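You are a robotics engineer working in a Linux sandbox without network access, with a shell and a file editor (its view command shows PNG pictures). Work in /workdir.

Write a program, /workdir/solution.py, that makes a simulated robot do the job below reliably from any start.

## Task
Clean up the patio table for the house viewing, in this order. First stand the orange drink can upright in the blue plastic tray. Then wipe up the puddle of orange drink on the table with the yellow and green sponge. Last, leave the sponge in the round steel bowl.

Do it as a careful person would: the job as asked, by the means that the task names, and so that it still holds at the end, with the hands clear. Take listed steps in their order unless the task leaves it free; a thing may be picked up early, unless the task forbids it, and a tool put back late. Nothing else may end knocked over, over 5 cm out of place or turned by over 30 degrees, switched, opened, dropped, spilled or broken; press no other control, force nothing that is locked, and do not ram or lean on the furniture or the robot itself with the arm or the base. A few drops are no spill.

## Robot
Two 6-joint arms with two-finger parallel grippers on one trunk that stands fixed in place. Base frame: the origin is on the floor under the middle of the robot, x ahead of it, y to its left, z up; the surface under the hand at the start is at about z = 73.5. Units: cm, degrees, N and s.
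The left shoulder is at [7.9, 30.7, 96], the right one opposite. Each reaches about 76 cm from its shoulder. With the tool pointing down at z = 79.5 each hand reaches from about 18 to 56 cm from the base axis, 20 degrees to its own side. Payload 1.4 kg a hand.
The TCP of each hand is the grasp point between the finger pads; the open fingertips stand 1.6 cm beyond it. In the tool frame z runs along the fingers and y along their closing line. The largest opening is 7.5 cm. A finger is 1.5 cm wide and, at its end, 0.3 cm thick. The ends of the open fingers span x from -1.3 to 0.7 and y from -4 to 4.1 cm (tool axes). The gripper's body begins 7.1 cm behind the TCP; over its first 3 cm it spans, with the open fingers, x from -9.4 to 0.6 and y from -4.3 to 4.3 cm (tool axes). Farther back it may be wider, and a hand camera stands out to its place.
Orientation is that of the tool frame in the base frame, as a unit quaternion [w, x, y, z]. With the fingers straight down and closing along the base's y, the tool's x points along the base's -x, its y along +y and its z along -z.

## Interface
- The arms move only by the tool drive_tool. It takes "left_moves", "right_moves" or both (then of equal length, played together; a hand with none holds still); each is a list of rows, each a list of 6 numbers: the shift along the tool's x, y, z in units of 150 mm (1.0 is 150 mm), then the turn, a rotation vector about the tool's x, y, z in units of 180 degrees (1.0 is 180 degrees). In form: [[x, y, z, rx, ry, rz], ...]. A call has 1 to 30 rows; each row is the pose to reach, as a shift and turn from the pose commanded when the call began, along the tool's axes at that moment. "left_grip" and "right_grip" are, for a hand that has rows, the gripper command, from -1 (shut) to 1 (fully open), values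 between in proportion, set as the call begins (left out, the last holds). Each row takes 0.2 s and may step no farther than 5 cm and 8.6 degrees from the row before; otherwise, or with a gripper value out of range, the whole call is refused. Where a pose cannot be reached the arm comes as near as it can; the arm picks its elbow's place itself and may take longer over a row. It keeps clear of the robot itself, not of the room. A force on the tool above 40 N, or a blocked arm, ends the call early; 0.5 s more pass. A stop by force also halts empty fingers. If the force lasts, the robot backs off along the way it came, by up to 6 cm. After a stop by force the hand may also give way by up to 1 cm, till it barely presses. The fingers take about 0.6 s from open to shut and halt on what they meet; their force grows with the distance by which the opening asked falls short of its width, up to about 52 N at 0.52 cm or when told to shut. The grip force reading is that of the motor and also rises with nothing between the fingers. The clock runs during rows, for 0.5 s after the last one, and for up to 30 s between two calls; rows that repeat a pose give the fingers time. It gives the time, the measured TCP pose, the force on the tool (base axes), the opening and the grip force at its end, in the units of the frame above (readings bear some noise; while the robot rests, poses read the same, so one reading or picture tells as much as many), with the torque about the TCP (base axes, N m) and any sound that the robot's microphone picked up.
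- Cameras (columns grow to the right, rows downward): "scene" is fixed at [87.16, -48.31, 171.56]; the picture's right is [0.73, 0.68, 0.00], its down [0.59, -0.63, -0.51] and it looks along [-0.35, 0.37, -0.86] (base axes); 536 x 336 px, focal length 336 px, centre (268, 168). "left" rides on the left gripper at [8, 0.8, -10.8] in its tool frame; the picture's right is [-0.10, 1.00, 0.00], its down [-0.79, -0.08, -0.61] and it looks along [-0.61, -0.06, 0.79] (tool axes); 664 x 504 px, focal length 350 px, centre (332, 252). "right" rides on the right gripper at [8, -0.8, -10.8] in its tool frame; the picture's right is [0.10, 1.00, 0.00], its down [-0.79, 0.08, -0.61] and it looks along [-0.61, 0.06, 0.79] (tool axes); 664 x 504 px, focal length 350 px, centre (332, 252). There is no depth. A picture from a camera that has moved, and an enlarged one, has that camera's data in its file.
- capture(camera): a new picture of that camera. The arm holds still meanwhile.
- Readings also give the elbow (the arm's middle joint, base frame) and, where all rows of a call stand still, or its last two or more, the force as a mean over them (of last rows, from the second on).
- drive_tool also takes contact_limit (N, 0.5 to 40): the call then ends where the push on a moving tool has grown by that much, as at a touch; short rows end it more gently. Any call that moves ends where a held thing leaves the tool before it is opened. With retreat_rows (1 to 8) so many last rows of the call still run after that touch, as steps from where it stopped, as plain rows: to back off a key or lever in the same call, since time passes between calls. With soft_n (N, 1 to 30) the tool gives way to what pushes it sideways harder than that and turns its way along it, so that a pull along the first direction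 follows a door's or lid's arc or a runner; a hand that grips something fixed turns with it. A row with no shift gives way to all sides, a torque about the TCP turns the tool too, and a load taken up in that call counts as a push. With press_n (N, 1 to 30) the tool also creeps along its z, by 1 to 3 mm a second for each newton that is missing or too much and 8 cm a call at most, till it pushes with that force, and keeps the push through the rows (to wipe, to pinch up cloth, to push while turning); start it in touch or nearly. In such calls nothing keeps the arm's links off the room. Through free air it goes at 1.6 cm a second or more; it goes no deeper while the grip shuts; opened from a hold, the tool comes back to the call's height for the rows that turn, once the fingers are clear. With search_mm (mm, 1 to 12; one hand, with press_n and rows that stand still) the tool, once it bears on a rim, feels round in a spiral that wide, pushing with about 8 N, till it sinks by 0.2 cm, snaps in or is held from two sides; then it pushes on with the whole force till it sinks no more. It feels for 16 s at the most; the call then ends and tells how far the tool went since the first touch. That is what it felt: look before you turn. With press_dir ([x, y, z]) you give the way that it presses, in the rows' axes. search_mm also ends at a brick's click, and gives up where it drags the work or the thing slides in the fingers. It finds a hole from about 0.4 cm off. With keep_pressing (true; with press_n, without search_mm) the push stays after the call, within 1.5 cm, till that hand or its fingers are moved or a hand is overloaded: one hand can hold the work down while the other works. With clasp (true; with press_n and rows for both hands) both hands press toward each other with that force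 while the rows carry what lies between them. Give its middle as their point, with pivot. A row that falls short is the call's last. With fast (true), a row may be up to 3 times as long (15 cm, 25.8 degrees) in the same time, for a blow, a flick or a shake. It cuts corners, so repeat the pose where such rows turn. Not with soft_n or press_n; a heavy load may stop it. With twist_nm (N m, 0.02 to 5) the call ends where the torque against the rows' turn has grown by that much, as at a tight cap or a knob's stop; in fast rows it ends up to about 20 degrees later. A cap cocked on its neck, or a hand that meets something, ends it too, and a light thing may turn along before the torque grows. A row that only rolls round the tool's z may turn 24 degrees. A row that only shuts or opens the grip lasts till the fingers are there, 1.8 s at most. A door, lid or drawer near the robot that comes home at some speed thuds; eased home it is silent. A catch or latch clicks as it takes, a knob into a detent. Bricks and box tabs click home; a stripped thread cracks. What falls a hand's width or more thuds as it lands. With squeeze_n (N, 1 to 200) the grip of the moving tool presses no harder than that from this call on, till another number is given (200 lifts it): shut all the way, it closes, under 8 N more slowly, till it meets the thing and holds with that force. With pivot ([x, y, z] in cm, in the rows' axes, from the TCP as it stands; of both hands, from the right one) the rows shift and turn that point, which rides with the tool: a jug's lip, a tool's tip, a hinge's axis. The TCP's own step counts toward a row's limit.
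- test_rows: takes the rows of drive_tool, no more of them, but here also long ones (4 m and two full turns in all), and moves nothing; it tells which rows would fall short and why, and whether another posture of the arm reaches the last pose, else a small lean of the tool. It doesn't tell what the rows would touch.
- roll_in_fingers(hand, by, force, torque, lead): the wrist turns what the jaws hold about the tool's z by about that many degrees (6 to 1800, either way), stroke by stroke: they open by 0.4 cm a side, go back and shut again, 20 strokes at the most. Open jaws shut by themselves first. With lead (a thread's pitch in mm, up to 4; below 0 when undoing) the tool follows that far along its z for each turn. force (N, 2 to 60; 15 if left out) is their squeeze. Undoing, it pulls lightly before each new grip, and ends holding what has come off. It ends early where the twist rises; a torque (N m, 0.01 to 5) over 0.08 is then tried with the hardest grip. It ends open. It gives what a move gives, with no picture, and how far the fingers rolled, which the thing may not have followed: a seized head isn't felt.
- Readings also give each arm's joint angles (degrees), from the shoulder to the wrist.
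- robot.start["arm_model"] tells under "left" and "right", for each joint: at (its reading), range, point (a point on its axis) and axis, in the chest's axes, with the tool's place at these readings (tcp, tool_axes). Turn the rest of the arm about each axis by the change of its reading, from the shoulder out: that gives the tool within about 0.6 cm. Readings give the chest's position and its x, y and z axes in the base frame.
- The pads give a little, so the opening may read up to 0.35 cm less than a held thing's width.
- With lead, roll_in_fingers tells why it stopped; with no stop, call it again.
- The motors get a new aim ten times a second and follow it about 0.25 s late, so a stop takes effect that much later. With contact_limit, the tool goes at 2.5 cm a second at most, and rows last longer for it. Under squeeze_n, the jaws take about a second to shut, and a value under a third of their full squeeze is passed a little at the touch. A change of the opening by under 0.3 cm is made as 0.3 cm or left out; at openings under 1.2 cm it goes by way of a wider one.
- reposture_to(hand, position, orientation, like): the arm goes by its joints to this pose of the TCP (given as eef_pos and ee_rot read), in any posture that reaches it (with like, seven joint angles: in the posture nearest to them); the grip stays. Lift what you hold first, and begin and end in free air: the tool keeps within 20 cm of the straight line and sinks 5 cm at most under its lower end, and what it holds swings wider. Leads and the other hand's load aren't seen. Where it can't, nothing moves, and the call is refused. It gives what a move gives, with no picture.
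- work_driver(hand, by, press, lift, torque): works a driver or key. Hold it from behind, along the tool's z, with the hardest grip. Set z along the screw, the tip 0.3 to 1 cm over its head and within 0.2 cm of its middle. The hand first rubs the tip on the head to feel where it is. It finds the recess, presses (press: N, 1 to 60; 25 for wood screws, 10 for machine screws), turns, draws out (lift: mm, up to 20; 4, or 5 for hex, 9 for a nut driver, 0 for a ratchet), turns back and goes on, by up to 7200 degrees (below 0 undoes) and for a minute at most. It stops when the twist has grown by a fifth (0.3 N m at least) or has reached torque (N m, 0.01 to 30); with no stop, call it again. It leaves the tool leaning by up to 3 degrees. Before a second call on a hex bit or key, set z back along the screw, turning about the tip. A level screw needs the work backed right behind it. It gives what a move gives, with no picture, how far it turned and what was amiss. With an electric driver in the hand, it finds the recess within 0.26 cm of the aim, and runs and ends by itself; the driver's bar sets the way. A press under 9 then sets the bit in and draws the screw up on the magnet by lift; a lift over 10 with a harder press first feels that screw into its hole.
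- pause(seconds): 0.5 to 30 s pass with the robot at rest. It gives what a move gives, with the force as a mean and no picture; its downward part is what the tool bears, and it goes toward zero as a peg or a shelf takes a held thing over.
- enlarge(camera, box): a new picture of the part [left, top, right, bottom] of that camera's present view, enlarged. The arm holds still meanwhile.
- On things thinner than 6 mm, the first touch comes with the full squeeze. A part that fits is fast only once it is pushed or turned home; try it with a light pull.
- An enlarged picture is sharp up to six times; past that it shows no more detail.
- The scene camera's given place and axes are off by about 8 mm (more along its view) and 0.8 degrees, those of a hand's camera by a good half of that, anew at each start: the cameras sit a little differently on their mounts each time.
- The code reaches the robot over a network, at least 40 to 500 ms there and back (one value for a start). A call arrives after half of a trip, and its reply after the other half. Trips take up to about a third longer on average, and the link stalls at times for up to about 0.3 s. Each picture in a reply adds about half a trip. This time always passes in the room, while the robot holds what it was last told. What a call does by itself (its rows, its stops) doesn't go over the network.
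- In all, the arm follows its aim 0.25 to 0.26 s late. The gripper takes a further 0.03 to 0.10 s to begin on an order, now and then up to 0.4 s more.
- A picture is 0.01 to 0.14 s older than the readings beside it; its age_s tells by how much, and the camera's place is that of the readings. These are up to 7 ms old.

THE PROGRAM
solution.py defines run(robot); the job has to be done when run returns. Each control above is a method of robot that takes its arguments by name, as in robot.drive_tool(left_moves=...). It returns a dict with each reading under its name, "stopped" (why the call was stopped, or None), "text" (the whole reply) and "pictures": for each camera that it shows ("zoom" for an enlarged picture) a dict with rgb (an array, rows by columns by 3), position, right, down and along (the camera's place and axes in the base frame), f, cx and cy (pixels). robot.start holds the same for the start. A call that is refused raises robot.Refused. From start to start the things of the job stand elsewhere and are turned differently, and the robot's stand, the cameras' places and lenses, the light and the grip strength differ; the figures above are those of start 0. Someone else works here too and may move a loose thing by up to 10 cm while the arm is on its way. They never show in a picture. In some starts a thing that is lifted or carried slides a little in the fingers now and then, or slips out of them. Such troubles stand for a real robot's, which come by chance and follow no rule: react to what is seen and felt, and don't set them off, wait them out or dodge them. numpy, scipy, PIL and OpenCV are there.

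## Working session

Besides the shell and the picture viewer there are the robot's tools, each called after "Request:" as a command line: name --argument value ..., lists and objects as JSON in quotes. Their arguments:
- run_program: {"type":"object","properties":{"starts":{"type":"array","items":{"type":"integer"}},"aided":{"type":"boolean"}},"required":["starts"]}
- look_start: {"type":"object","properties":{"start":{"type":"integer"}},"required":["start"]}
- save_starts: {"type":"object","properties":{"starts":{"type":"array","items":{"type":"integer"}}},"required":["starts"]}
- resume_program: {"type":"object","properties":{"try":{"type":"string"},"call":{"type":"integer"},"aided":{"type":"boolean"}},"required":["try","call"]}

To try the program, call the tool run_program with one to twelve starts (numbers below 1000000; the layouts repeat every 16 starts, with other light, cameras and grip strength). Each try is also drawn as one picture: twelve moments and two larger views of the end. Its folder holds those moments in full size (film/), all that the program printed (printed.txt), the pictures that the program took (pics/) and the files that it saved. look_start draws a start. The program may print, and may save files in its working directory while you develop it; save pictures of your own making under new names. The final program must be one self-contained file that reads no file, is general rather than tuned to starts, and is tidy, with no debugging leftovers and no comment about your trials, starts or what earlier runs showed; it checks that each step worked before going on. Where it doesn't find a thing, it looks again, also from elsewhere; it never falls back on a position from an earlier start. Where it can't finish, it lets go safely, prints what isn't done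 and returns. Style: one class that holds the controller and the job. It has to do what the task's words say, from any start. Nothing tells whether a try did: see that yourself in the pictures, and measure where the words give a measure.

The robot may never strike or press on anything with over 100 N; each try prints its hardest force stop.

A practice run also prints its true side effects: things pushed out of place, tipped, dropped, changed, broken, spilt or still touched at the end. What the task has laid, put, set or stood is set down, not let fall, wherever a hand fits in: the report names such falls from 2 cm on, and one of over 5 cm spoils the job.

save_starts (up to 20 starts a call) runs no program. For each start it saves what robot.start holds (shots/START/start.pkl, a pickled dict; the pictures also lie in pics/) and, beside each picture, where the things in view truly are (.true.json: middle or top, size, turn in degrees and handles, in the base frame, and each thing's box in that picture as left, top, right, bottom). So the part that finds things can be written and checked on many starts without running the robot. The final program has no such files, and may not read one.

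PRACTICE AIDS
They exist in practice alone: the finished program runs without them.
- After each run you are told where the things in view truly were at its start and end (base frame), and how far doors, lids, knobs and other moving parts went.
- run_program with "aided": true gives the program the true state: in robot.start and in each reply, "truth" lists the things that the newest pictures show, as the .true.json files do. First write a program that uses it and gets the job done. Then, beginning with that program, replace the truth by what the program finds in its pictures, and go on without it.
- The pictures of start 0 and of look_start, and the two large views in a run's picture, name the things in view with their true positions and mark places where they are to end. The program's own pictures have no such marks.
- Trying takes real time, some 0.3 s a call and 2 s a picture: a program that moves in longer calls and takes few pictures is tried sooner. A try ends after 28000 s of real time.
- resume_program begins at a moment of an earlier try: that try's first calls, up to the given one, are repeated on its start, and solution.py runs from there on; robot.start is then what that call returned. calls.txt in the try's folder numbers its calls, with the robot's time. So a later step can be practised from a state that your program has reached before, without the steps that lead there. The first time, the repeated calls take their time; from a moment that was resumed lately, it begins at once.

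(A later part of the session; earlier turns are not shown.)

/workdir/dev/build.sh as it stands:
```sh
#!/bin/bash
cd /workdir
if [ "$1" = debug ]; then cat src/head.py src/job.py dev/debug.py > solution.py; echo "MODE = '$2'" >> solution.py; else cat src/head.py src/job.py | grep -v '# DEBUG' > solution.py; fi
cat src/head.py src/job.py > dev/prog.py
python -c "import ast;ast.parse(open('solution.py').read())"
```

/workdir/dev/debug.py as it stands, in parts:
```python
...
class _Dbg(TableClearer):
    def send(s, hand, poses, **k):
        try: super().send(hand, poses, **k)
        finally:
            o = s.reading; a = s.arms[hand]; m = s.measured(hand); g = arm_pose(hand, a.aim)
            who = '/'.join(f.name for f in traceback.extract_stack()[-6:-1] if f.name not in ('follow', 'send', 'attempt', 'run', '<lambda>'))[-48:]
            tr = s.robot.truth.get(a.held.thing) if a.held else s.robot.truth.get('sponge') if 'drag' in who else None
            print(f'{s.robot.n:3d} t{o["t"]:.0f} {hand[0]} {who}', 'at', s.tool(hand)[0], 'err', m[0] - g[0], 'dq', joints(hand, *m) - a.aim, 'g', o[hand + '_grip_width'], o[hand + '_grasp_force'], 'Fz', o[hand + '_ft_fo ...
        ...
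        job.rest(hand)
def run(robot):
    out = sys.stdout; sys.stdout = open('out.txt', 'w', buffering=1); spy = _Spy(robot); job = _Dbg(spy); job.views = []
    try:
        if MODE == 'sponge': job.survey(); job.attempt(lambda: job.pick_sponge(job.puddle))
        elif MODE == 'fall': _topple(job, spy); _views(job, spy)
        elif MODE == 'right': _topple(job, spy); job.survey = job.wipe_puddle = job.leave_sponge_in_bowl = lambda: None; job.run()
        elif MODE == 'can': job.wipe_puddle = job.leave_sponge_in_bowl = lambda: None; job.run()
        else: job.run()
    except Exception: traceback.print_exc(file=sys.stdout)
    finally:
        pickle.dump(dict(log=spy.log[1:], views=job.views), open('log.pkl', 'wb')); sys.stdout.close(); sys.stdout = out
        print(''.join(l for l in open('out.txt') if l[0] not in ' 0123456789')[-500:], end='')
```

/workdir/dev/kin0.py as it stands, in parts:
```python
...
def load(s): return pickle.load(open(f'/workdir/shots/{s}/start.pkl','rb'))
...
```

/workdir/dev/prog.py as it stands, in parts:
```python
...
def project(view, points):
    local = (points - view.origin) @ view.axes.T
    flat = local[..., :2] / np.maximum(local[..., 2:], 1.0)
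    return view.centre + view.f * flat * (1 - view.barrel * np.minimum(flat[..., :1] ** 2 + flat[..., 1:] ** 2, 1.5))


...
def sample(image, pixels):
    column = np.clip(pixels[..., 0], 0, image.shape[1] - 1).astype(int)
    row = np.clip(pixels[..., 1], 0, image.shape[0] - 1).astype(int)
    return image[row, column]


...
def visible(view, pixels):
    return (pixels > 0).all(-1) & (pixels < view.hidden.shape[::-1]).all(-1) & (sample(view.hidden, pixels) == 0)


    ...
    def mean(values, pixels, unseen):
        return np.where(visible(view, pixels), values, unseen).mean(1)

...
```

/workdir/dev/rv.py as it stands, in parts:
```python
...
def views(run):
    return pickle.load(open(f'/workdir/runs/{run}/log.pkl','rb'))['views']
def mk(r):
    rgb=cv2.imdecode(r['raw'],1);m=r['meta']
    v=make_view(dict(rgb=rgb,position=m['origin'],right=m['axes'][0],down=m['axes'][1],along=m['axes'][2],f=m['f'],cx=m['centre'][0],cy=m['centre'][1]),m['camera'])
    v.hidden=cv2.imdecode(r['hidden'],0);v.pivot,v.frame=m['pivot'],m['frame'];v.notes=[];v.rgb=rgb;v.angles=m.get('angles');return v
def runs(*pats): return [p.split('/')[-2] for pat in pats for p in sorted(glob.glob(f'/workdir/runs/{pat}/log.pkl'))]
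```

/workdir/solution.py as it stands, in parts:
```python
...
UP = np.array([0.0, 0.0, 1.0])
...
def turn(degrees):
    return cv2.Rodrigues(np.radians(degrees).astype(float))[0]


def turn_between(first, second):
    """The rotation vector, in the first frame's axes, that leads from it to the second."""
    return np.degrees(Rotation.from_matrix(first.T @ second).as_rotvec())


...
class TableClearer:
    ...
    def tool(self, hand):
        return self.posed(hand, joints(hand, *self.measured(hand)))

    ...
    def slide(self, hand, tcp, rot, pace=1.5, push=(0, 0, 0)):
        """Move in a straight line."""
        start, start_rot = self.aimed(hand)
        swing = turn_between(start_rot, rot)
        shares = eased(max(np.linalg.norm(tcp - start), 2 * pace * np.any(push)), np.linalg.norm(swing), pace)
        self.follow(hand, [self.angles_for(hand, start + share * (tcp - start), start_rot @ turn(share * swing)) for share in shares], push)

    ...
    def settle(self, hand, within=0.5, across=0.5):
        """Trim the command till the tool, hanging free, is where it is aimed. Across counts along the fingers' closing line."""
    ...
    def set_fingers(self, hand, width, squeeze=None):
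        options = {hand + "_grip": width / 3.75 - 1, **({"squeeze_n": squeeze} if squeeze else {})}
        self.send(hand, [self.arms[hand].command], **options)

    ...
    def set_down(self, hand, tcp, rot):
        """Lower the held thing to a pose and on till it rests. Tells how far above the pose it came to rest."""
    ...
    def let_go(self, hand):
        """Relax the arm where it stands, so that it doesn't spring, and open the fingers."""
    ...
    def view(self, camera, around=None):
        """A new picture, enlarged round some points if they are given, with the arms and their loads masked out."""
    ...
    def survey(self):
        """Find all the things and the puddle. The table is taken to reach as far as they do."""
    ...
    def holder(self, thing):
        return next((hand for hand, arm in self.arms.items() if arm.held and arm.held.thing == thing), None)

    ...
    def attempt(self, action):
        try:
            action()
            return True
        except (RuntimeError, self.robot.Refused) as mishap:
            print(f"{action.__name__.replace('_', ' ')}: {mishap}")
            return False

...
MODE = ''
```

```bash
cd /workdir; sed -n 296,318p src/head.py; dev/build.sh; grep -c DEBUG solution.py; wc -l solution.py
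```

```text
        parts += [(part + [0, (width - 7.5) / 2, 0]) * [1, side, 1] for part in (FINGER[2:], root)]
    return parts


def outline_of(view, kind, part, state):
    return hull_of(project(corrected(view, state), placed(SHAPES[kind][part], state[SLOTS[kind]])))


def misfit(view, kind, part, points, state):
    """Distances of edge points from the outline of a thing's part, in units of their expected scatter."""
    scatter = math.hypot(0.7, 0.08 * view.f / np.linalg.norm(view.origin - placed(4 * UP, state[SLOTS[kind]])))
    return outside(outline_of(view, kind, part, state), points) / scatter


def adjust(mean, cov, view, edges, start=None, softnesses=(20, 10, 5, 3, 2, 1.5, 1.5)):
    """Iterated, outlier-tolerant Kalman update from the edges (kind, part, points) found in one view."""
    prior, state = np.linalg.inv(cov), np.array(mean if start is None else start)
    for softness in softnesses:
        info, slope = prior.copy(), prior @ (state - mean)
        for kind, part, points in edges:
            error = misfit(view, kind, part, points, state)
            jacobian = np.zeros((len(error), len(state)))
            for index in (*SLOTS[kind], *SLOTS[view.camera]):
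0
1393 solution.py
```

Request:
run_program --starts '[200,201,202,203]'

```text
start 200: the program ran to its end; ended at 198 s after 94 calls; force stops 0; side effects: none; picture: runs/025_start200/film.png
truly, at the start (base frame, cm): drink can middle [49.5, 12.1, 79.3], turned -89.0 degrees; blue plastic tray middle [75.7, 8.2, 76.2], turned 143.0 degrees; sponge middle [68.0, -31.7, 75.1]; dog bowl middle [41.4, -26.8, 76.2], turned 177.0 degrees; drink can ring pull middle [50.1, 12.1, 84.9], turned to -0.0 degrees (shut 0.0, open 100.0)
truly, at the end (base frame, cm): drink can middle [73.6, 9.2, 79.6], turned -83.0 degrees; blue plastic tray middle [75.7, 8.2, 76.2], turned 143.0 degrees; sponge middle [41.8, -26.3, 75.5]; dog bowl middle [41.6, -26.8, 76.2], turned 177.0 degrees
truly, parts that move: drink can ring pull turns from 0 (shut) to 100 (open) degrees: -0 at the start, -0 to -0 on the way, -0 at the end

start 201: the program ran to its end; ended at 172 s after 81 calls; force stops 0; side effects: none; picture: runs/025_start201/film.png
truly, at the start (base frame, cm): drink can middle [47.8, 15.2, 79.3], turned 11.0 degrees; blue plastic tray middle [68.2, 9.9, 76.2], turned 69.0 degrees; sponge middle [63.7, -14.7, 75.1]; dog bowl middle [37.0, -26.0, 76.2], turned 180.0 degrees; drink can ring pull middle [47.7, 15.7, 84.9], turned to -0.0 degrees (shut 0.0, open 100.0)
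truly, at the end (base frame, cm): drink can middle [67.5, 10.0, 79.6], turned 12.0 degrees; blue plastic tray middle [68.2, 9.9, 76.2], turned 69.0 degrees; sponge middle [37.9, -26.0, 75.5]; dog bowl middle [37.9, -25.9, 76.2], turned -180.0 degrees
truly, parts that move: drink can ring pull turns from 0 (shut) to 100 (open) degrees: -0 at the start, -0 to -0 on the way, -0 at the end

start 202: the program ran to its end; ended at 219 s after 95 calls; force stops 0; side effects: none; picture: runs/025_start202/film.png
truly, at the start (base frame, cm): drink can middle [49.9, 5.7, 79.3], turned 151.0 degrees; blue plastic tray middle [75.7, -7.3, 76.2], turned 144.0 degrees; sponge middle [68.1, -31.1, 75.1]; dog bowl middle [38.2, -31.2, 76.2], turned 77.0 degrees; drink can ring pull middle [49.6, 5.2, 84.9], turned to -0.0 degrees (shut 0.0, open 100.0)
truly, at the end (base frame, cm): drink can middle [73.7, -5.7, 79.6], turned 131.0 degrees; blue plastic tray middle [75.7, -7.3, 76.2], turned 144.0 degrees; sponge middle [39.2, -30.3, 75.5]; dog bowl middle [38.2, -31.2, 76.2], turned 77.0 degrees
truly, parts that move: drink can ring pull turns from 0 (shut) to 100 (open) degrees: -0 at the start, -0 to -0 on the way, -0 at the end

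start 203: the program ran to its end; ended at 213 s after 89 calls; force stops 0; side effects: none; picture: runs/025_start203/film.png
truly, at the start (base frame, cm): drink can middle [51.7, 2.8, 79.3], turned 58.0 degrees; blue plastic tray middle [71.5, 5.8, 76.2], turned 135.0 degrees; sponge middle [55.5, -35.4, 75.1]; dog bowl middle [37.0, -31.0, 76.2], turned 180.0 degrees; drink can ring pull middle [51.2, 3.1, 84.9], turned to -0.0 degrees (shut 0.0, open 100.0)
truly, at the end (base frame, cm): drink can middle [70.0, 6.9, 79.6], turned 63.0 degrees; blue plastic tray middle [71.5, 5.8, 76.2], turned 135.0 degrees; sponge middle [36.3, -31.2, 75.5]; dog bowl middle [37.0, -31.0, 76.2], turned 180.0 degrees
truly, parts that move: drink can ring pull turns from 0 (shut) to 100 (open) degrees: -0 at the start, -0 to -0 on the way, -0 at the end
stand can in tray: the can has been moved
```

View /workdir/runs/025_start200/film.png

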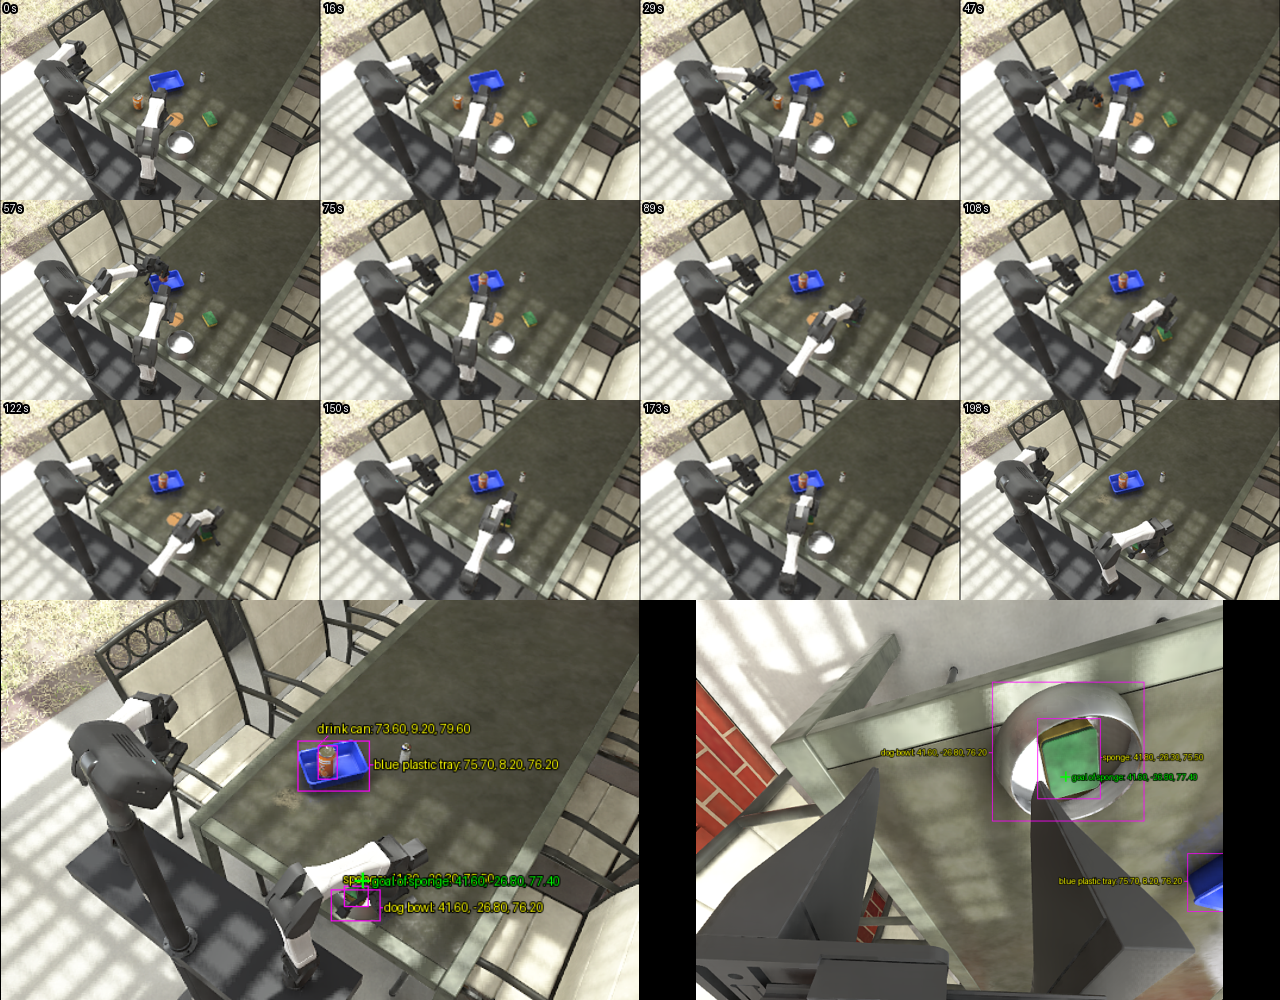

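```bash
cd /workdir; ls runs/025_start200 runs/025_start200/pics | head -70; head -30 runs/025_start200/calls.txt | cut -c1-200
```

```text
runs/025_start200:
calls.txt
film
film.png
pics
printed.txt
solution.py

runs/025_start200/pics:
000_left.json
000_left.png
000_right.json
000_right.png
000_scene.json
000_scene.png
006_scene.json
006_scene.png
008_left.json
008_left.png
011_right.json
011_right.png
014_left.json
014_left.png
017_left.json
017_left.png
021_left.json
021_left.png
023_left.json
023_left.png
034_scene.json
034_scene.png
035_right.json
035_right.png
045_left.json
045_left.png
049_right.json
049_right.png
052_right.json
052_right.png
055_right.json
055_right.png
067_right.json
067_right.png
069_right.json
069_right.png
073_right.json
073_right.png
079_right.json
079_right.png
100_zoom.json
100_zoom.png
101_left.json
101_left.png
105_scene.json
105_scene.png
106_left.json
106_left.png
116_right.json
116_right.png
1 1.8 s drive_tool
2 2.6 s reposture_to
3 5.3 s drive_tool
4 6.1 s reposture_to
5 6.2 s capture
6 10.3 s drive_tool
7 10.3 s capture
8 15.6 s drive_tool
9 15.7 s capture
10 22.8 s drive_tool
11 22.9 s capture
12 29.1 s drive_tool
13 29.1 s capture
14 34.4 s drive_tool
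15 35.4 s drive_tool
16 35.5 s capture
17 38.2 s drive_tool
18 38.2 s capture
19 40.1 s drive_tool
20 42.5 s drive_tool
21 43.7 s drive_tool
22 44.6 s drive_tool
23 46.6 s drive_tool
24 53.2 s drive_tool
25 56.8 s drive_tool
26 56.8 s capture
27 57.0 s capture
28 59.7 s drive_tool
29 61.3 s drive_tool
30 62.7 s drive_tool
```

```bash
cd /workdir; cp solution.py dev/baseline_025.py
cat dev/ed.py; cat dev/rv.py; cat dev/mont.py
python - <<'E'
import re
p='/workdir/dev/debug.py'; s=open(p).read()
s=s.replace("def run(robot):\n    out = sys.stdout", '''def _shot(job, spy, hand, tag):
    held, job.arms[hand].held = job.arms[hand].held, None
    v = job.view(hand); job.arms[hand].held = held
    job.views.append(dict(n=spy.n, tag=tag, raw=cv2.imencode('.png', np.asarray(spy.last_pic['rgb']))[1], state=job.state.copy(), tool=job.tool(hand), truth=dict(spy.truth), hidden=cv2.imencode('.png', v.hidden)[1], held=held and dict(vars(held)), meta={a: b for a, b in vars(v).items() if a not in ('hsv', 'log', 'hidden', 'orange', 'paint')}))
    cv2.imwrite(f's{spy.n:03d}_{tag}.jpg', np.asarray(spy.last_pic['rgb'])[..., ::-1])
def _seat(job, spy):
    job.survey(); rng = np.random.default_rng(int(abs(spy.start['left_eef_pos'][0]) * 1000)); slide = job.slide; first = [1]
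    def hooked(hand, *a, **k):
        if job.arms[hand].held and first: first.pop(); _shot(job, spy, hand, 'ref')
        slide(hand, *a, **k)
    job.slide = hooked
    for _ in range(4):
        if job.attempt(job.pick_can): break
        job.attempt(job.recover)
    hand = job.holder('can'); held = job.arms[hand].held; _shot(job, spy, hand, 'lift'); tcp, rot = held.origin
    job.slide(hand, tcp + 6 * UP, turn([0, 0, 25]) @ rot); _shot(job, spy, hand, 'turned')
    for d, a in ((0.7, 0), (1.5, rng.uniform(-8, 8)), (2.8, rng.uniform(-8, 8))):
        job.set_down(hand, tcp, rot); job.let_go(hand); tcp, rot = held.origin[0] + d * UP, held.origin[1] @ turn([0, a, 0])
        job.slide(hand, tcp, rot); job.settle(hand, 0.3); job.set_fingers(hand, 0, 35); job.send(hand, [job.arms[hand].command] * 2)
        print('SEAT', held.pitch, d, round(a, 1), (job.tool(hand)[0] - held.origin[0]).round(2), turn_between(held.origin[1], job.tool(hand)[1]).round(1))
        job.arms[hand].held = held; job.slide(hand, tcp + 2.5 * UP, turn([0, 0, rng.uniform(-20, 20)]) @ rot, pace=0.8); _shot(job, spy, hand, f'd{d}')
    job.set_down(hand, tcp, rot); job.let_go(hand)
def run(robot):
    out = sys.stdout''')
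s=s.replace("        elif MODE == 'fall':", "        elif MODE == 'seat': _seat(job, spy)\n        elif MODE == 'fall':")
open(p,'w').write(s)
E
dev/build.sh debug seat
```

```text
import re
class Ed:
    def __init__(s,p): s.p=p; s.s=open(p).read()
    def sub(s,a,b,cnt=1):
        assert s.s.count(a)>=1, a
        s.s=s.s.replace(a,b,cnt)
    def _find(s,name):
        m=re.search(r'^    (@staticmethod\n    )?def '+name+r'\(self.*?(?=^    def \w+\(self|^    @static|^    # ---|^def |\Z)',s.s,re.S|re.M) or re.search(r'^    @staticmethod\n    def '+name+r'\(.*?(?=^    def \w+\(self|^    @static|^    # ---|^def |\Z)',s.s,re.S|re.M); assert m,name
        return m
    def func(s,name,new):
        m=s._find(name); s.s=s.s[:m.start()]+(new.strip('\n')+'\n\n' if new else '')+s.s[m.end():]
    def after(s,name,new):
        m=s._find(name); s.s=s.s[:m.end()]+new.strip('\n')+'\n\n'+s.s[m.end():]
    def top(s,name,new):
        m=re.search(r'^def '+name+r'\(.*?(?=^def |^# |^[A-Za-z]|\Z)',s.s,re.S|re.M); assert m,name
        s.s=s.s[:m.start()]+(new.strip('\n')+'\n\n\n' if new else '')+s.s[m.end():]
    def save(s): open(s.p,'w').write(s.s)
import sys,pickle,glob,time;sys.path.insert(0,'/workdir/dev')
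from prog import *
import prog
np.set_printoptions(precision=1,suppress=True,linewidth=200)
def views(run):
    return pickle.load(open(f'/workdir/runs/{run}/log.pkl','rb'))['views']
def mk(r):
    rgb=cv2.imdecode(r['raw'],1);m=r['meta']
    v=make_view(dict(rgb=rgb,position=m['origin'],right=m['axes'][0],down=m['axes'][1],along=m['axes'][2],f=m['f'],cx=m['centre'][0],cy=m['centre'][1]),m['camera'])
    v.hidden=cv2.imdecode(r['hidden'],0);v.pivot,v.frame=m['pivot'],m['frame'];v.notes=[];v.rgb=rgb;v.angles=m.get('angles');return v
def runs(*pats): return [p.split('/')[-2] for pat in pats for p in sorted(glob.glob(f'/workdir/runs/{pat}/log.pkl'))]
import sys
from PIL import Image, ImageDraw
def mont(files,cols,w,out='/tmp/a.png'):
    ims=[Image.open(f).convert('RGB') if isinstance(f,str) else Image.fromarray(f) for f in files]
    h=max(int(w*i.height/i.width) for i in ims)
    W=Image.new('RGB',(w*cols,h*((len(ims)+cols-1)//cols)))
    for k,im in enumerate(ims):
        im=im.resize((w,int(w*im.height/im.width)),Image.LANCZOS)
        if isinstance(files[k],str): ImageDraw.Draw(im).text((3,3),files[k].split('/')[-1],fill=(255,0,255))
        W.paste(im,((k%cols)*w,(k//cols)*h))
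    W.save(out)
if __name__=='__main__': mont(sys.argv[3:],int(sys.argv[1]),int(sys.argv[2]))
```

Request:
run_program --starts '[0,1,2,5,7,8,13,22]' --aided true

```text
start 0: the program ran to its end; ended at 136 s after 77 calls; force stops 0; side effects: sponge was laid on the spill, not wiped over it; picture: runs/026_start0/film.png
truly, at the start (base frame, cm): drink can middle [62.2, 8.8, 79.3], turned 50.0 degrees; blue plastic tray middle [80.5, -25.0, 76.2], turned -132.0 degrees; sponge middle [47.9, -29.6, 75.1]; dog bowl middle [35.6, -10.4, 76.2], turned -129.0 degrees
truly, at the end (base frame, cm): drink can middle [66.2, 16.0, 79.3], turned 52.0 degrees; blue plastic tray middle [80.5, -25.0, 76.2], turned -132.0 degrees; sponge middle [47.9, -29.6, 75.1]; dog bowl middle [35.6, -10.4, 76.2], turned -129.0 degrees; drink can ring pull middle [65.7, 16.3, 84.9], turned to -0.0 degrees (shut 0.0, open 100.0)
truly, parts that move: drink can ring pull turns from 0 (shut) to 100 (open) degrees: -0 at the start, -0 to -0 on the way, -0 at the end
pick can: the can has been moved
SEAT 40 0.7 0 [ 0.  -0.   0.6] [ 0.1 -0.  -0. ]
SEAT 40 1.5 -5.2 [-0.1  0.1  1.6] [-0.2 -4.6 -0. ]
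SEAT 40 2.8 3.4 [0. 0. 3.] [ 0.1  3.3 -0. ]

start 1: the program ran to its end; ended at 111 s after 62 calls; force stops 0; side effects: sponge was laid on the spill, not wiped over it; picture: runs/026_start1/film.png
truly, at the start (base frame, cm): drink can middle [55.4, 5.9, 79.3], turned 35.0 degrees; blue plastic tray middle [75.1, 10.4, 76.2], turned 113.0 degrees; sponge middle [62.6, -23.8, 75.1]; dog bowl middle [42.0, -26.0, 76.2], turned 180.0 degrees; drink can ring pull middle [55.1, 6.3, 84.9], turned to -0.0 degrees (shut 0.0, open 100.0)
truly, at the end (base frame, cm): drink can middle [55.3, 6.2, 79.3], turned 33.0 degrees; blue plastic tray middle [75.1, 10.4, 76.2], turned 113.0 degrees; sponge middle [62.6, -23.8, 75.1]; dog bowl middle [42.0, -26.0, 76.2], turned 180.0 degrees; salt shaker middle [95.0, -5.0, 77.9], turned 180.0 degrees
truly, parts that move: drink can ring pull turns from 0 (shut) to 100 (open) degrees: -0 at the start, -0 to -0 on the way, -0 at the end
SEAT 65 0.7 0 [-0.  -0.1  0.5] [0.  0.4 0.1]
SEAT 65 1.5 -4.9 [-0.1  0.1  1.3] [-0.  -4.8 -0.1]
SEAT 65 2.8 -0.4 [ 0.2 -0.2  3. ] [ 0.3 -0.8 -0.3]

start 2: the program ran to its end; ended at 86 s after 43 calls; force stops 0; side effects: sponge was laid on the spill, not wiped over it; picture: runs/026_start2/film.png
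truly, at the start (base frame, cm): drink can middle [41.4, 10.0, 79.3], turned -93.0 degrees; blue plastic tray middle [64.6, 37.4, 76.2], turned -78.0 degrees; sponge middle [72.3, 12.9, 75.1]; dog bowl middle [62.2, -9.9, 76.2], turned -135.0 degrees; drink can ring pull middle [41.9, 9.9, 84.9], turned to -0.0 degrees (shut 0.0, open 100.0)
truly, at the end (base frame, cm): drink can middle [43.5, 2.3, 79.3], turned -76.0 degrees; blue plastic tray middle [64.6, 37.4, 76.2], turned -78.0 degrees; sponge middle [72.3, 12.9, 75.1]; dog bowl middle [62.2, -9.9, 76.2], turned -135.0 degrees; drink can ring pull middle [44.1, 2.4, 84.9], turned to -0.0 degrees (shut 0.0, open 100.0)
truly, parts that move: drink can ring pull turns from 0 (shut) to 100 (open) degrees: -0 at the start, -0 to -0 on the way, -0 at the end
pick can: the can has been moved
Traceback (most recent call last):
RuntimeError: the left arm stopped: stopped in row 12 (left hand): the held thing left the tool; the commanded pose is now the measured one

start 5: the program ran to its end; ended at 106 s after 65 calls; force stops 0; side effects: sponge was laid on the spill, not wiped over it; picture: runs/026_start5/film.png
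truly, at the start (base frame, cm): drink can middle [42.3, 29.8, 79.3], turned -179.0 degrees; blue plastic tray middle [65.8, 34.2, 76.2], turned 5.0 degrees; sponge middle [67.7, 1.9, 75.1]; dog bowl middle [56.5, -10.1, 76.2], turned -133.0 degrees; drink can ring pull middle [42.4, 29.2, 84.9], turned to -0.0 degrees (shut 0.0, open 100.0)
truly, at the end (base frame, cm): drink can middle [43.7, 29.7, 79.3], turned -179.0 degrees; blue plastic tray middle [65.8, 34.2, 76.2], turned 5.0 degrees; sponge middle [67.7, 1.9, 75.1]; dog bowl middle [56.5, -10.1, 76.2], turned -133.0 degrees; drink can ring pull middle [43.7, 29.1, 84.9], turned to -0.0 degrees (shut 0.0, open 100.0); salt shaker middle [84.8, 42.4, 77.9], turned -135.0 degrees
truly, parts that move: drink can ring pull turns from 0 (shut) to 100 (open) degrees: -0 at the start, -0 to -0 on the way, -0 at the end
SEAT 40 0.7 0 [ 0.2 -0.   0.9] [ 0.1 -0.1 -0. ]
SEAT 40 1.5 -5.8 [-0.1 -0.1  1.5] [ 0.1 -6.1  0. ]
SEAT 40 2.8 -2.0 [-0.1  0.   2.8] [-0.  -2.1 -0. ]

start 7: the program ran to its end; ended at 143 s after 86 calls; force stops 0; side effects: sponge was laid on the spill, not wiped over it; picture: runs/026_start7/film.png
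truly, at the start (base frame, cm): drink can middle [37.3, 31.5, 79.3], turned -43.0 degrees; blue plastic tray middle [57.6, 55.5, 76.2], turned 61.0 degrees; sponge middle [74.4, 26.6, 75.1]; dog bowl middle [47.9, 5.2, 76.2], turned 54.0 degrees; drink can ring pull middle [37.7, 31.9, 84.9], turned to -0.0 degrees (shut 0.0, open 100.0)
truly, at the end (base frame, cm): drink can middle [32.7, 34.3, 79.3], turned -46.0 degrees; blue plastic tray middle [57.6, 55.5, 76.2], turned 61.0 degrees; sponge middle [74.4, 26.6, 75.1]; dog bowl middle [47.9, 5.2, 76.2], turned 54.0 degrees
truly, parts that move: drink can ring pull turns from 0 (shut) to 100 (open) degrees: -0 at the start, -0 to -0 on the way, -0 at the end
pick can: the can has been moved
SEAT 40 0.7 0 [ 0.1 -0.1  0.8] [ 0.   0.2 -0.1]
SEAT 40 1.5 -0.9 [ 0.  -0.1  1.5] [ 0.4 -1.  -0.3]
SEAT 40 2.8 -6.7 [-0.2 -0.   2.8] [-0.1 -6.8  0.1]

start 8: the program ran to its end; ended at 96 s after 62 calls; force stops 0; side effects: sponge was laid on the spill, not wiped over it; picture: runs/026_start8/film.png
truly, at the start (base frame, cm): drink can middle [49.5, 12.1, 79.3], turned -89.0 degrees; blue plastic tray middle [75.7, 8.2, 76.2], turned 143.0 degrees; sponge middle [68.0, -31.7, 75.1]; dog bowl middle [41.4, -26.8, 76.2], turned 177.0 degrees; drink can ring pull middle [50.1, 12.1, 84.9], turned to -0.0 degrees (shut 0.0, open 100.0)
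truly, at the end (base frame, cm): drink can middle [48.7, 12.0, 79.3], turned -87.0 degrees; blue plastic tray middle [75.7, 8.2, 76.2], turned 143.0 degrees; sponge middle [68.0, -31.7, 75.1]; dog bowl middle [41.4, -26.8, 76.2], turned 177.0 degrees
truly, parts that move: drink can ring pull turns from 0 (shut) to 100 (open) degrees: -0 at the start, -0 to -0 on the way, -0 at the end
SEAT 65 0.7 0 [ 0.  -0.1  0.7] [0.1 0.  0.1]
SEAT 65 1.5 5.1 [ 0.1 -0.   1.6] [ 0.1  5.1 -0. ]
SEAT 65 2.8 -2.4 [ 0.2 -0.   3.2] [-0.3 -3.8  0.4]

start 13: the program ran to its end; ended at 110 s after 68 calls; force stops 0; side effects: sponge was laid on the spill, not wiped over it; picture: runs/026_start13/film.png
truly, at the start (base frame, cm): drink can middle [47.5, 14.8, 79.3], turned 58.0 degrees; blue plastic tray middle [75.1, -0.1, 76.2], turned -115.0 degrees; sponge middle [58.9, -22.8, 75.1]; dog bowl middle [42.0, -31.0, 76.2], turned 180.0 degrees; drink can ring pull middle [47.0, 15.1, 84.9], turned to -0.0 degrees (shut 0.0, open 100.0)
truly, at the end (base frame, cm): drink can middle [47.1, 14.4, 79.3], turned 53.0 degrees; blue plastic tray middle [75.1, -0.1, 76.2], turned -115.0 degrees; sponge middle [58.9, -22.8, 75.1]; dog bowl middle [42.0, -31.0, 76.2], turned 180.0 degrees; drink can ring pull middle [46.7, 14.8, 84.9], turned to -0.0 degrees (shut 0.0, open 100.0)
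truly, parts that move: drink can ring pull turns from 0 (shut) to 100 (open) degrees: -0 at the start, -0 to -0 on the way, -0 at the end
SEAT 70 0.7 0 [0.1 0.  0.9] [ 0.  -0.3  0.1]
SEAT 70 1.5 0.2 [0.1 0.  1.7] [ 0.2 -0.  -0.2]
SEAT 70 2.8 -4.4 [-0.1 -0.1  2.9] [-0.2 -4.7 -0. ]

start 22: the program ran to its end; ended at 103 s after 62 calls; force stops 0; side effects: sponge was laid on the spill, not wiped over it; picture: runs/026_start22/film.png
truly, at the start (base frame, cm): drink can middle [51.4, 4.1, 79.3], turned -105.0 degrees; blue plastic tray middle [66.5, 16.6, 76.2], turned 95.0 degrees; sponge middle [53.6, -25.8, 75.1]; dog bowl middle [37.0, -26.0, 76.2], turned 180.0 degrees; drink can ring pull middle [52.0, 3.9, 84.9], turned to -0.0 degrees (shut 0.0, open 100.0)
truly, at the end (base frame, cm): drink can middle [51.4, 4.0, 79.3], turned -106.0 degrees; blue plastic tray middle [66.5, 16.6, 76.2], turned 95.0 degrees; sponge middle [53.6, -25.8, 75.1]; dog bowl middle [37.0, -26.0, 76.2], turned 180.0 degrees; drink can ring pull middle [51.9, 3.8, 84.9], turned to -0.0 degrees (shut 0.0, open 100.0); salt shaker middle [90.0, -5.0, 77.9], turned 180.0 degrees
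truly, parts that move: drink can ring pull turns from 0 (shut) to 100 (open) degrees: -0 at the start, -0 to -0 on the way, -0 at the end
SEAT 45 0.7 0 [-0.  -0.1  0.5] [-0.1  0.5 -0. ]
SEAT 45 1.5 -6.1 [-0.1  0.1  1.2] [-0.1 -5.9 -0.2]
SEAT 45 2.8 3.7 [0.1 0.  2.9] [-0.2  3.8 -0.1]
```

```bash
cd /workdir; python - <<'E'
import json,glob
for s in range(16):
    d={}
    for f in glob.glob(f'shots/{s}/**/*.true.json',recursive=True):
        j=json.load(open(f)); j=j if isinstance(j,list) else j.get('things',j)
        for t in j: d[t['name']]=[round(x) for x in t.get('centre',t.get('middle',[0,0]))[:2]]
    print(s,{k[-6:]:v for k,v in d.items() if 'ring' not in k})
E
cd dev; python mont.py 6 260 ../runs/026_start{0,1,13,22}/s*.jpg
```

```text
0 {'nk can': [62, 9], 'c tray': [80, -25], 'sponge': [48, -30], 'g bowl': [36, -10]}
1 {'nk can': [55, 6], 'c tray': [75, 10], 'sponge': [63, -24], 'g bowl': [42, -26]}
2 {'nk can': [41, 10], 'c tray': [65, 37], 'sponge': [72, 13], 'g bowl': [62, -10]}
3 {'nk can': [51, 1], 'c tray': [83, -24], 'sponge': [56, -37], 'g bowl': [36, -12]}
4 {'nk can': [51, 5], 'c tray': [78, 6], 'sponge': [67, -27], 'g bowl': [34, -27]}
5 {'nk can': [42, 30], 'c tray': [66, 34], 'sponge': [68, 2], 'g bowl': [56, -10]}
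6 {'nk can': [51, 4], 'c tray': [66, 17], 'sponge': [54, -26], 'g bowl': [37, -26]}
7 {'nk can': [37, 32], 'c tray': [58, 56], 'sponge': [74, 27], 'g bowl': [48, 5]}
8 {'nk can': [50, 12], 'c tray': [76, 8], 'sponge': [68, -32], 'g bowl': [41, -27]}
9 {'nk can': [48, 15], 'c tray': [68, 10], 'sponge': [64, -15], 'g bowl': [37, -26]}
10 {'nk can': [50, 6], 'c tray': [76, -7], 'sponge': [68, -31], 'g bowl': [38, -31]}
11 {'nk can': [52, 3], 'c tray': [72, 6], 'sponge': [56, -35], 'g bowl': [37, -31]}
12 {'nk can': [51, 17], 'c tray': [75, 15], 'sponge': [54, -22], 'g bowl': [37, -26]}
13 {'nk can': [48, 15], 'c tray': [75, 0], 'sponge': [59, -23], 'g bowl': [42, -31]}
14 {'nk can': [61, 3], 'c tray': [82, -16], 'sponge': [76, -39], 'g bowl': [42, -34]}
15 {'nk can': [38, 35], 'c tray': [54, 50], 'sponge': [72, 13], 'g bowl': [46, 2]}
```

View /tmp/a.png

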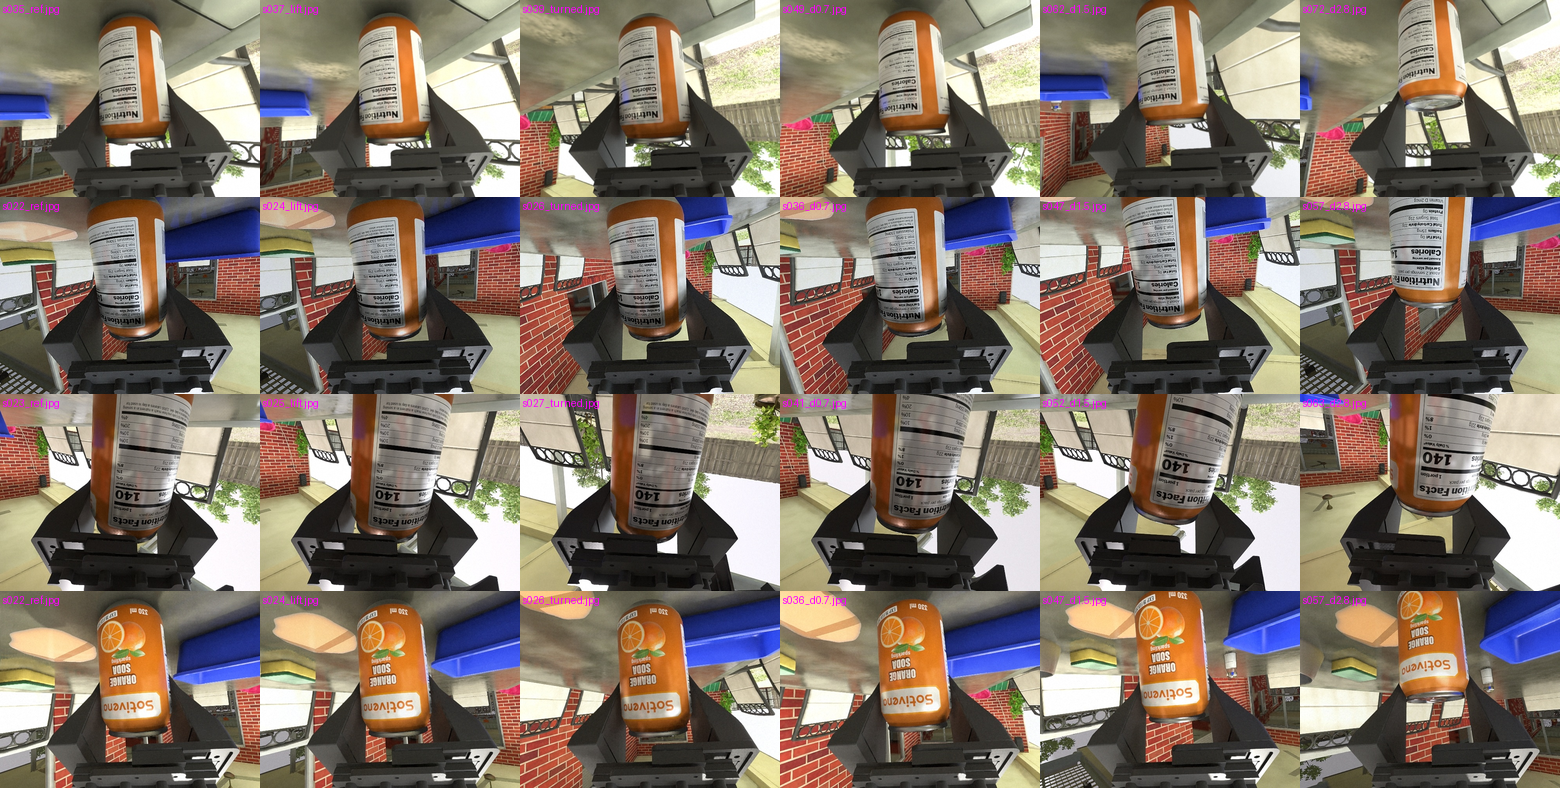

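```bash
cd /workdir/dev; cat > seat.py <<'E'
from rv import *
def slippage(first, second, held, dbg=False):
    body, down = held.points.reshape(3, -1, 3), -held.origin[1][2]
    skin = np.vstack([np.linspace(body[0], body[1], 45, endpoint=False), np.linspace(body[1], body[2], 9)])
    eye = (first.origin - first.pivot) @ first.frame
    outward = body[1] - body[1].mean(0)
    skin = skin[:, np.argsort(-outward @ eye)[:9]]
    def print_of(view, points):
        pixels = project(view, view.pivot + points @ view.frame.T)
        shade = sample(cv2.GaussianBlur(view.log, (0, 0), BL), pixels)
        seen = visible(view, pixels)
        return np.diff(shade, axis=-3) * (seen[..., 1:, :] & seen[..., :-1, :])[..., None]
    drops = np.arange(-0.5, 4.5, 0.1)
    moved = np.array([[(skin + drop * down) @ turn([0, tilt, 0]) for tilt in range(-12, 13, 4)] for drop in drops])
    a, b = print_of(first, skin), print_of(second, moved)
    score = (a * b).sum((2, 3, 4)) / np.sqrt((a * a).sum() * (b * b).sum((2, 3, 4)) + 1e-9)
    i, j = np.unravel_index(score.argmax(), score.shape); s = score.max(1)
    return f'{drops[i]:4.1f} t{j*4-12:3d} {score.max():.2f}/{s[abs(drops-drops[i])>0.8].max():.2f}'
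for BL in (2,4):
  for run in runs('026_*'):
    V=[r for r in views(run) if 'tag' in r]; ref=mk(V[0]); held=SimpleNamespace(**V[0]['held']); t=time.time()
    print(run[4:], held.pitch, *[f"| {r['tag'][:4]} {slippage(ref, mk(r), held)}" for r in V[1:]], f'{time.time()-t:.1f}')
E
OMP_NUM_THREADS=1 python seat.py; python - <<'E'
import glob,pickle,re
d={}
for f in glob.glob('/workdir/runs/02[1-4]_*/log.pkl')+glob.glob('/workdir/runs/017_*/log.pkl'):
    n=int(re.search(r'start(\d+)',f).group(1))%16
    if n in d: continue
    for e in pickle.load(open(f,'rb'))['log']:
        for t in e[2].get('truth',[]):
            if t['name'] not in ('drink can','blue plastic tray','sponge','dog bowl') and 'ring' not in t['name']: d.setdefault(n,{})[t['name']]=[round(x) for x in t['centre']]
print(sorted(d.items()))
E
```

```text
start0 40 | lift -0.0 t  0 0.99/0.29 | turn -0.0 t  0 0.94/0.32 | d0.7  0.6 t  0 0.91/0.33 | d1.5  1.8 t -8 0.77/0.41 | d2.8  3.4 t  0 0.76/0.35 0.2
start1 65 | lift -0.0 t  0 0.98/0.27 | turn -0.0 t  0 0.94/0.27 | d0.7  0.5 t  0 0.79/0.29 | d1.5  1.2 t -4 0.61/0.27 | d2.8  3.7 t -8 0.43/0.21 0.2
start13 70 | lift -0.0 t  0 0.98/0.33 | turn -0.0 t  0 0.96/0.30 | d0.7  1.0 t  0 0.82/0.33 | d1.5  2.4 t -4 0.53/0.24 | d2.8  3.3 t -8 0.48/0.31 0.2
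start2 40 | lift -0.0 t  0 0.98/0.16 0.0
start22 45 | lift -0.0 t  0 0.99/0.21 | turn -0.0 t  0 0.96/0.23 | d0.7  0.4 t  0 0.91/0.20 | d1.5  1.2 t -4 0.81/0.28 | d2.8  3.0 t  4 0.60/0.20 0.2
start5 40 | lift -0.0 t  0 0.99/0.31 | turn -0.0 t  0 0.94/0.34 | d0.7  0.9 t  0 0.61/0.26 | d1.5  1.7 t-12 0.41/0.32 | d2.8  3.1 t-12 0.28/0.27 0.2
start7 40 | lift -0.0 t  0 0.98/0.17 | turn -0.0 t  0 0.90/0.19 | d0.7  0.6 t  4 0.74/0.20 | d1.5  0.6 t 12 0.51/0.40 | d2.8  2.1 t  0 0.49/0.21 0.2
start8 65 | lift -0.0 t  0 0.97/0.20 | turn -0.0 t  0 0.85/0.19 | d0.7  0.7 t  0 0.75/0.23 | d1.5  2.1 t  0 0.59/0.22 | d2.8  4.1 t-12 0.39/0.21 0.2
start0 40 | lift -0.0 t  0 0.99/0.30 | turn -0.0 t  0 0.92/0.30 | d0.7  0.6 t  0 0.92/0.32 | d1.5  1.8 t -8 0.80/0.49 | d2.8  3.4 t  0 0.72/0.28 0.2
start1 65 | lift -0.0 t  0 0.98/0.30 | turn -0.0 t  0 0.94/0.30 | d0.7  0.5 t  0 0.87/0.31 | d1.5  1.3 t -4 0.71/0.29 | d2.8  3.7 t -8 0.47/0.26 0.2
start13 70 | lift -0.0 t  0 0.98/0.37 | turn -0.0 t  0 0.94/0.34 | d0.7  1.0 t  0 0.82/0.39 | d1.5  2.4 t -4 0.64/0.30 | d2.8  3.3 t -8 0.51/0.31 0.2
start2 40 | lift -0.0 t  0 0.98/0.16 0.0
start22 45 | lift -0.0 t  0 0.99/0.19 | turn -0.0 t  0 0.96/0.21 | d0.7  0.4 t  0 0.95/0.18 | d1.5  1.2 t -4 0.87/0.49 | d2.8  2.9 t  4 0.70/0.23 0.2
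start5 40 | lift -0.0 t  0 0.99/0.42 | turn -0.0 t  0 0.94/0.44 | d0.7  0.9 t  0 0.66/0.36 | d1.5  1.5 t -8 0.53/0.42 | d2.8  2.1 t  4 0.40/0.37 0.2
start7 40 | lift -0.0 t  0 0.98/0.22 | turn -0.0 t  0 0.89/0.24 | d0.7  0.5 t  4 0.84/0.50 | d1.5  1.0 t  4 0.68/0.54 | d2.8  1.9 t  8 0.63/0.38 0.2
start8 65 | lift -0.0 t  0 0.97/0.17 | turn -0.0 t  0 0.84/0.20 | d0.7  0.7 t  0 0.82/0.20 | d1.5  2.1 t  0 0.61/0.20 | d2.8  4.1 t-12 0.46/0.22 0.2
[(0, {'salt shaker': [85, -42, 78]}), (1, {'salt shaker': [95, -5, 78]}), (2, {'salt shaker': [85, 42, 78]}), (3, {'salt shaker': [85, -42, 78], 'patio chair': [22, -73, 53]}), (4, {'salt shaker': [90, -10, 78]}), (5, {'salt shaker': [85, 42, 78]}), (6, {'salt shaker': [90, -5, 78]}), (7, {'salt shaker': [78, 57, 78]}), (8, {'salt shaker': [95, -10, 78]}), (9, {'salt shaker': [90, -5, 78]}), (10, {'salt shaker': [95, -15, 78]}), (11, {'salt shaker': [90, -10, 78]}), (12, {'salt shaker': [90, -5, 78]}), (13, {'salt shaker': [95, -10, 78]}), (14, {'salt shaker': [100, -20, 78]}), (15, {'salt shaker': [78, 50, 78]})]
```

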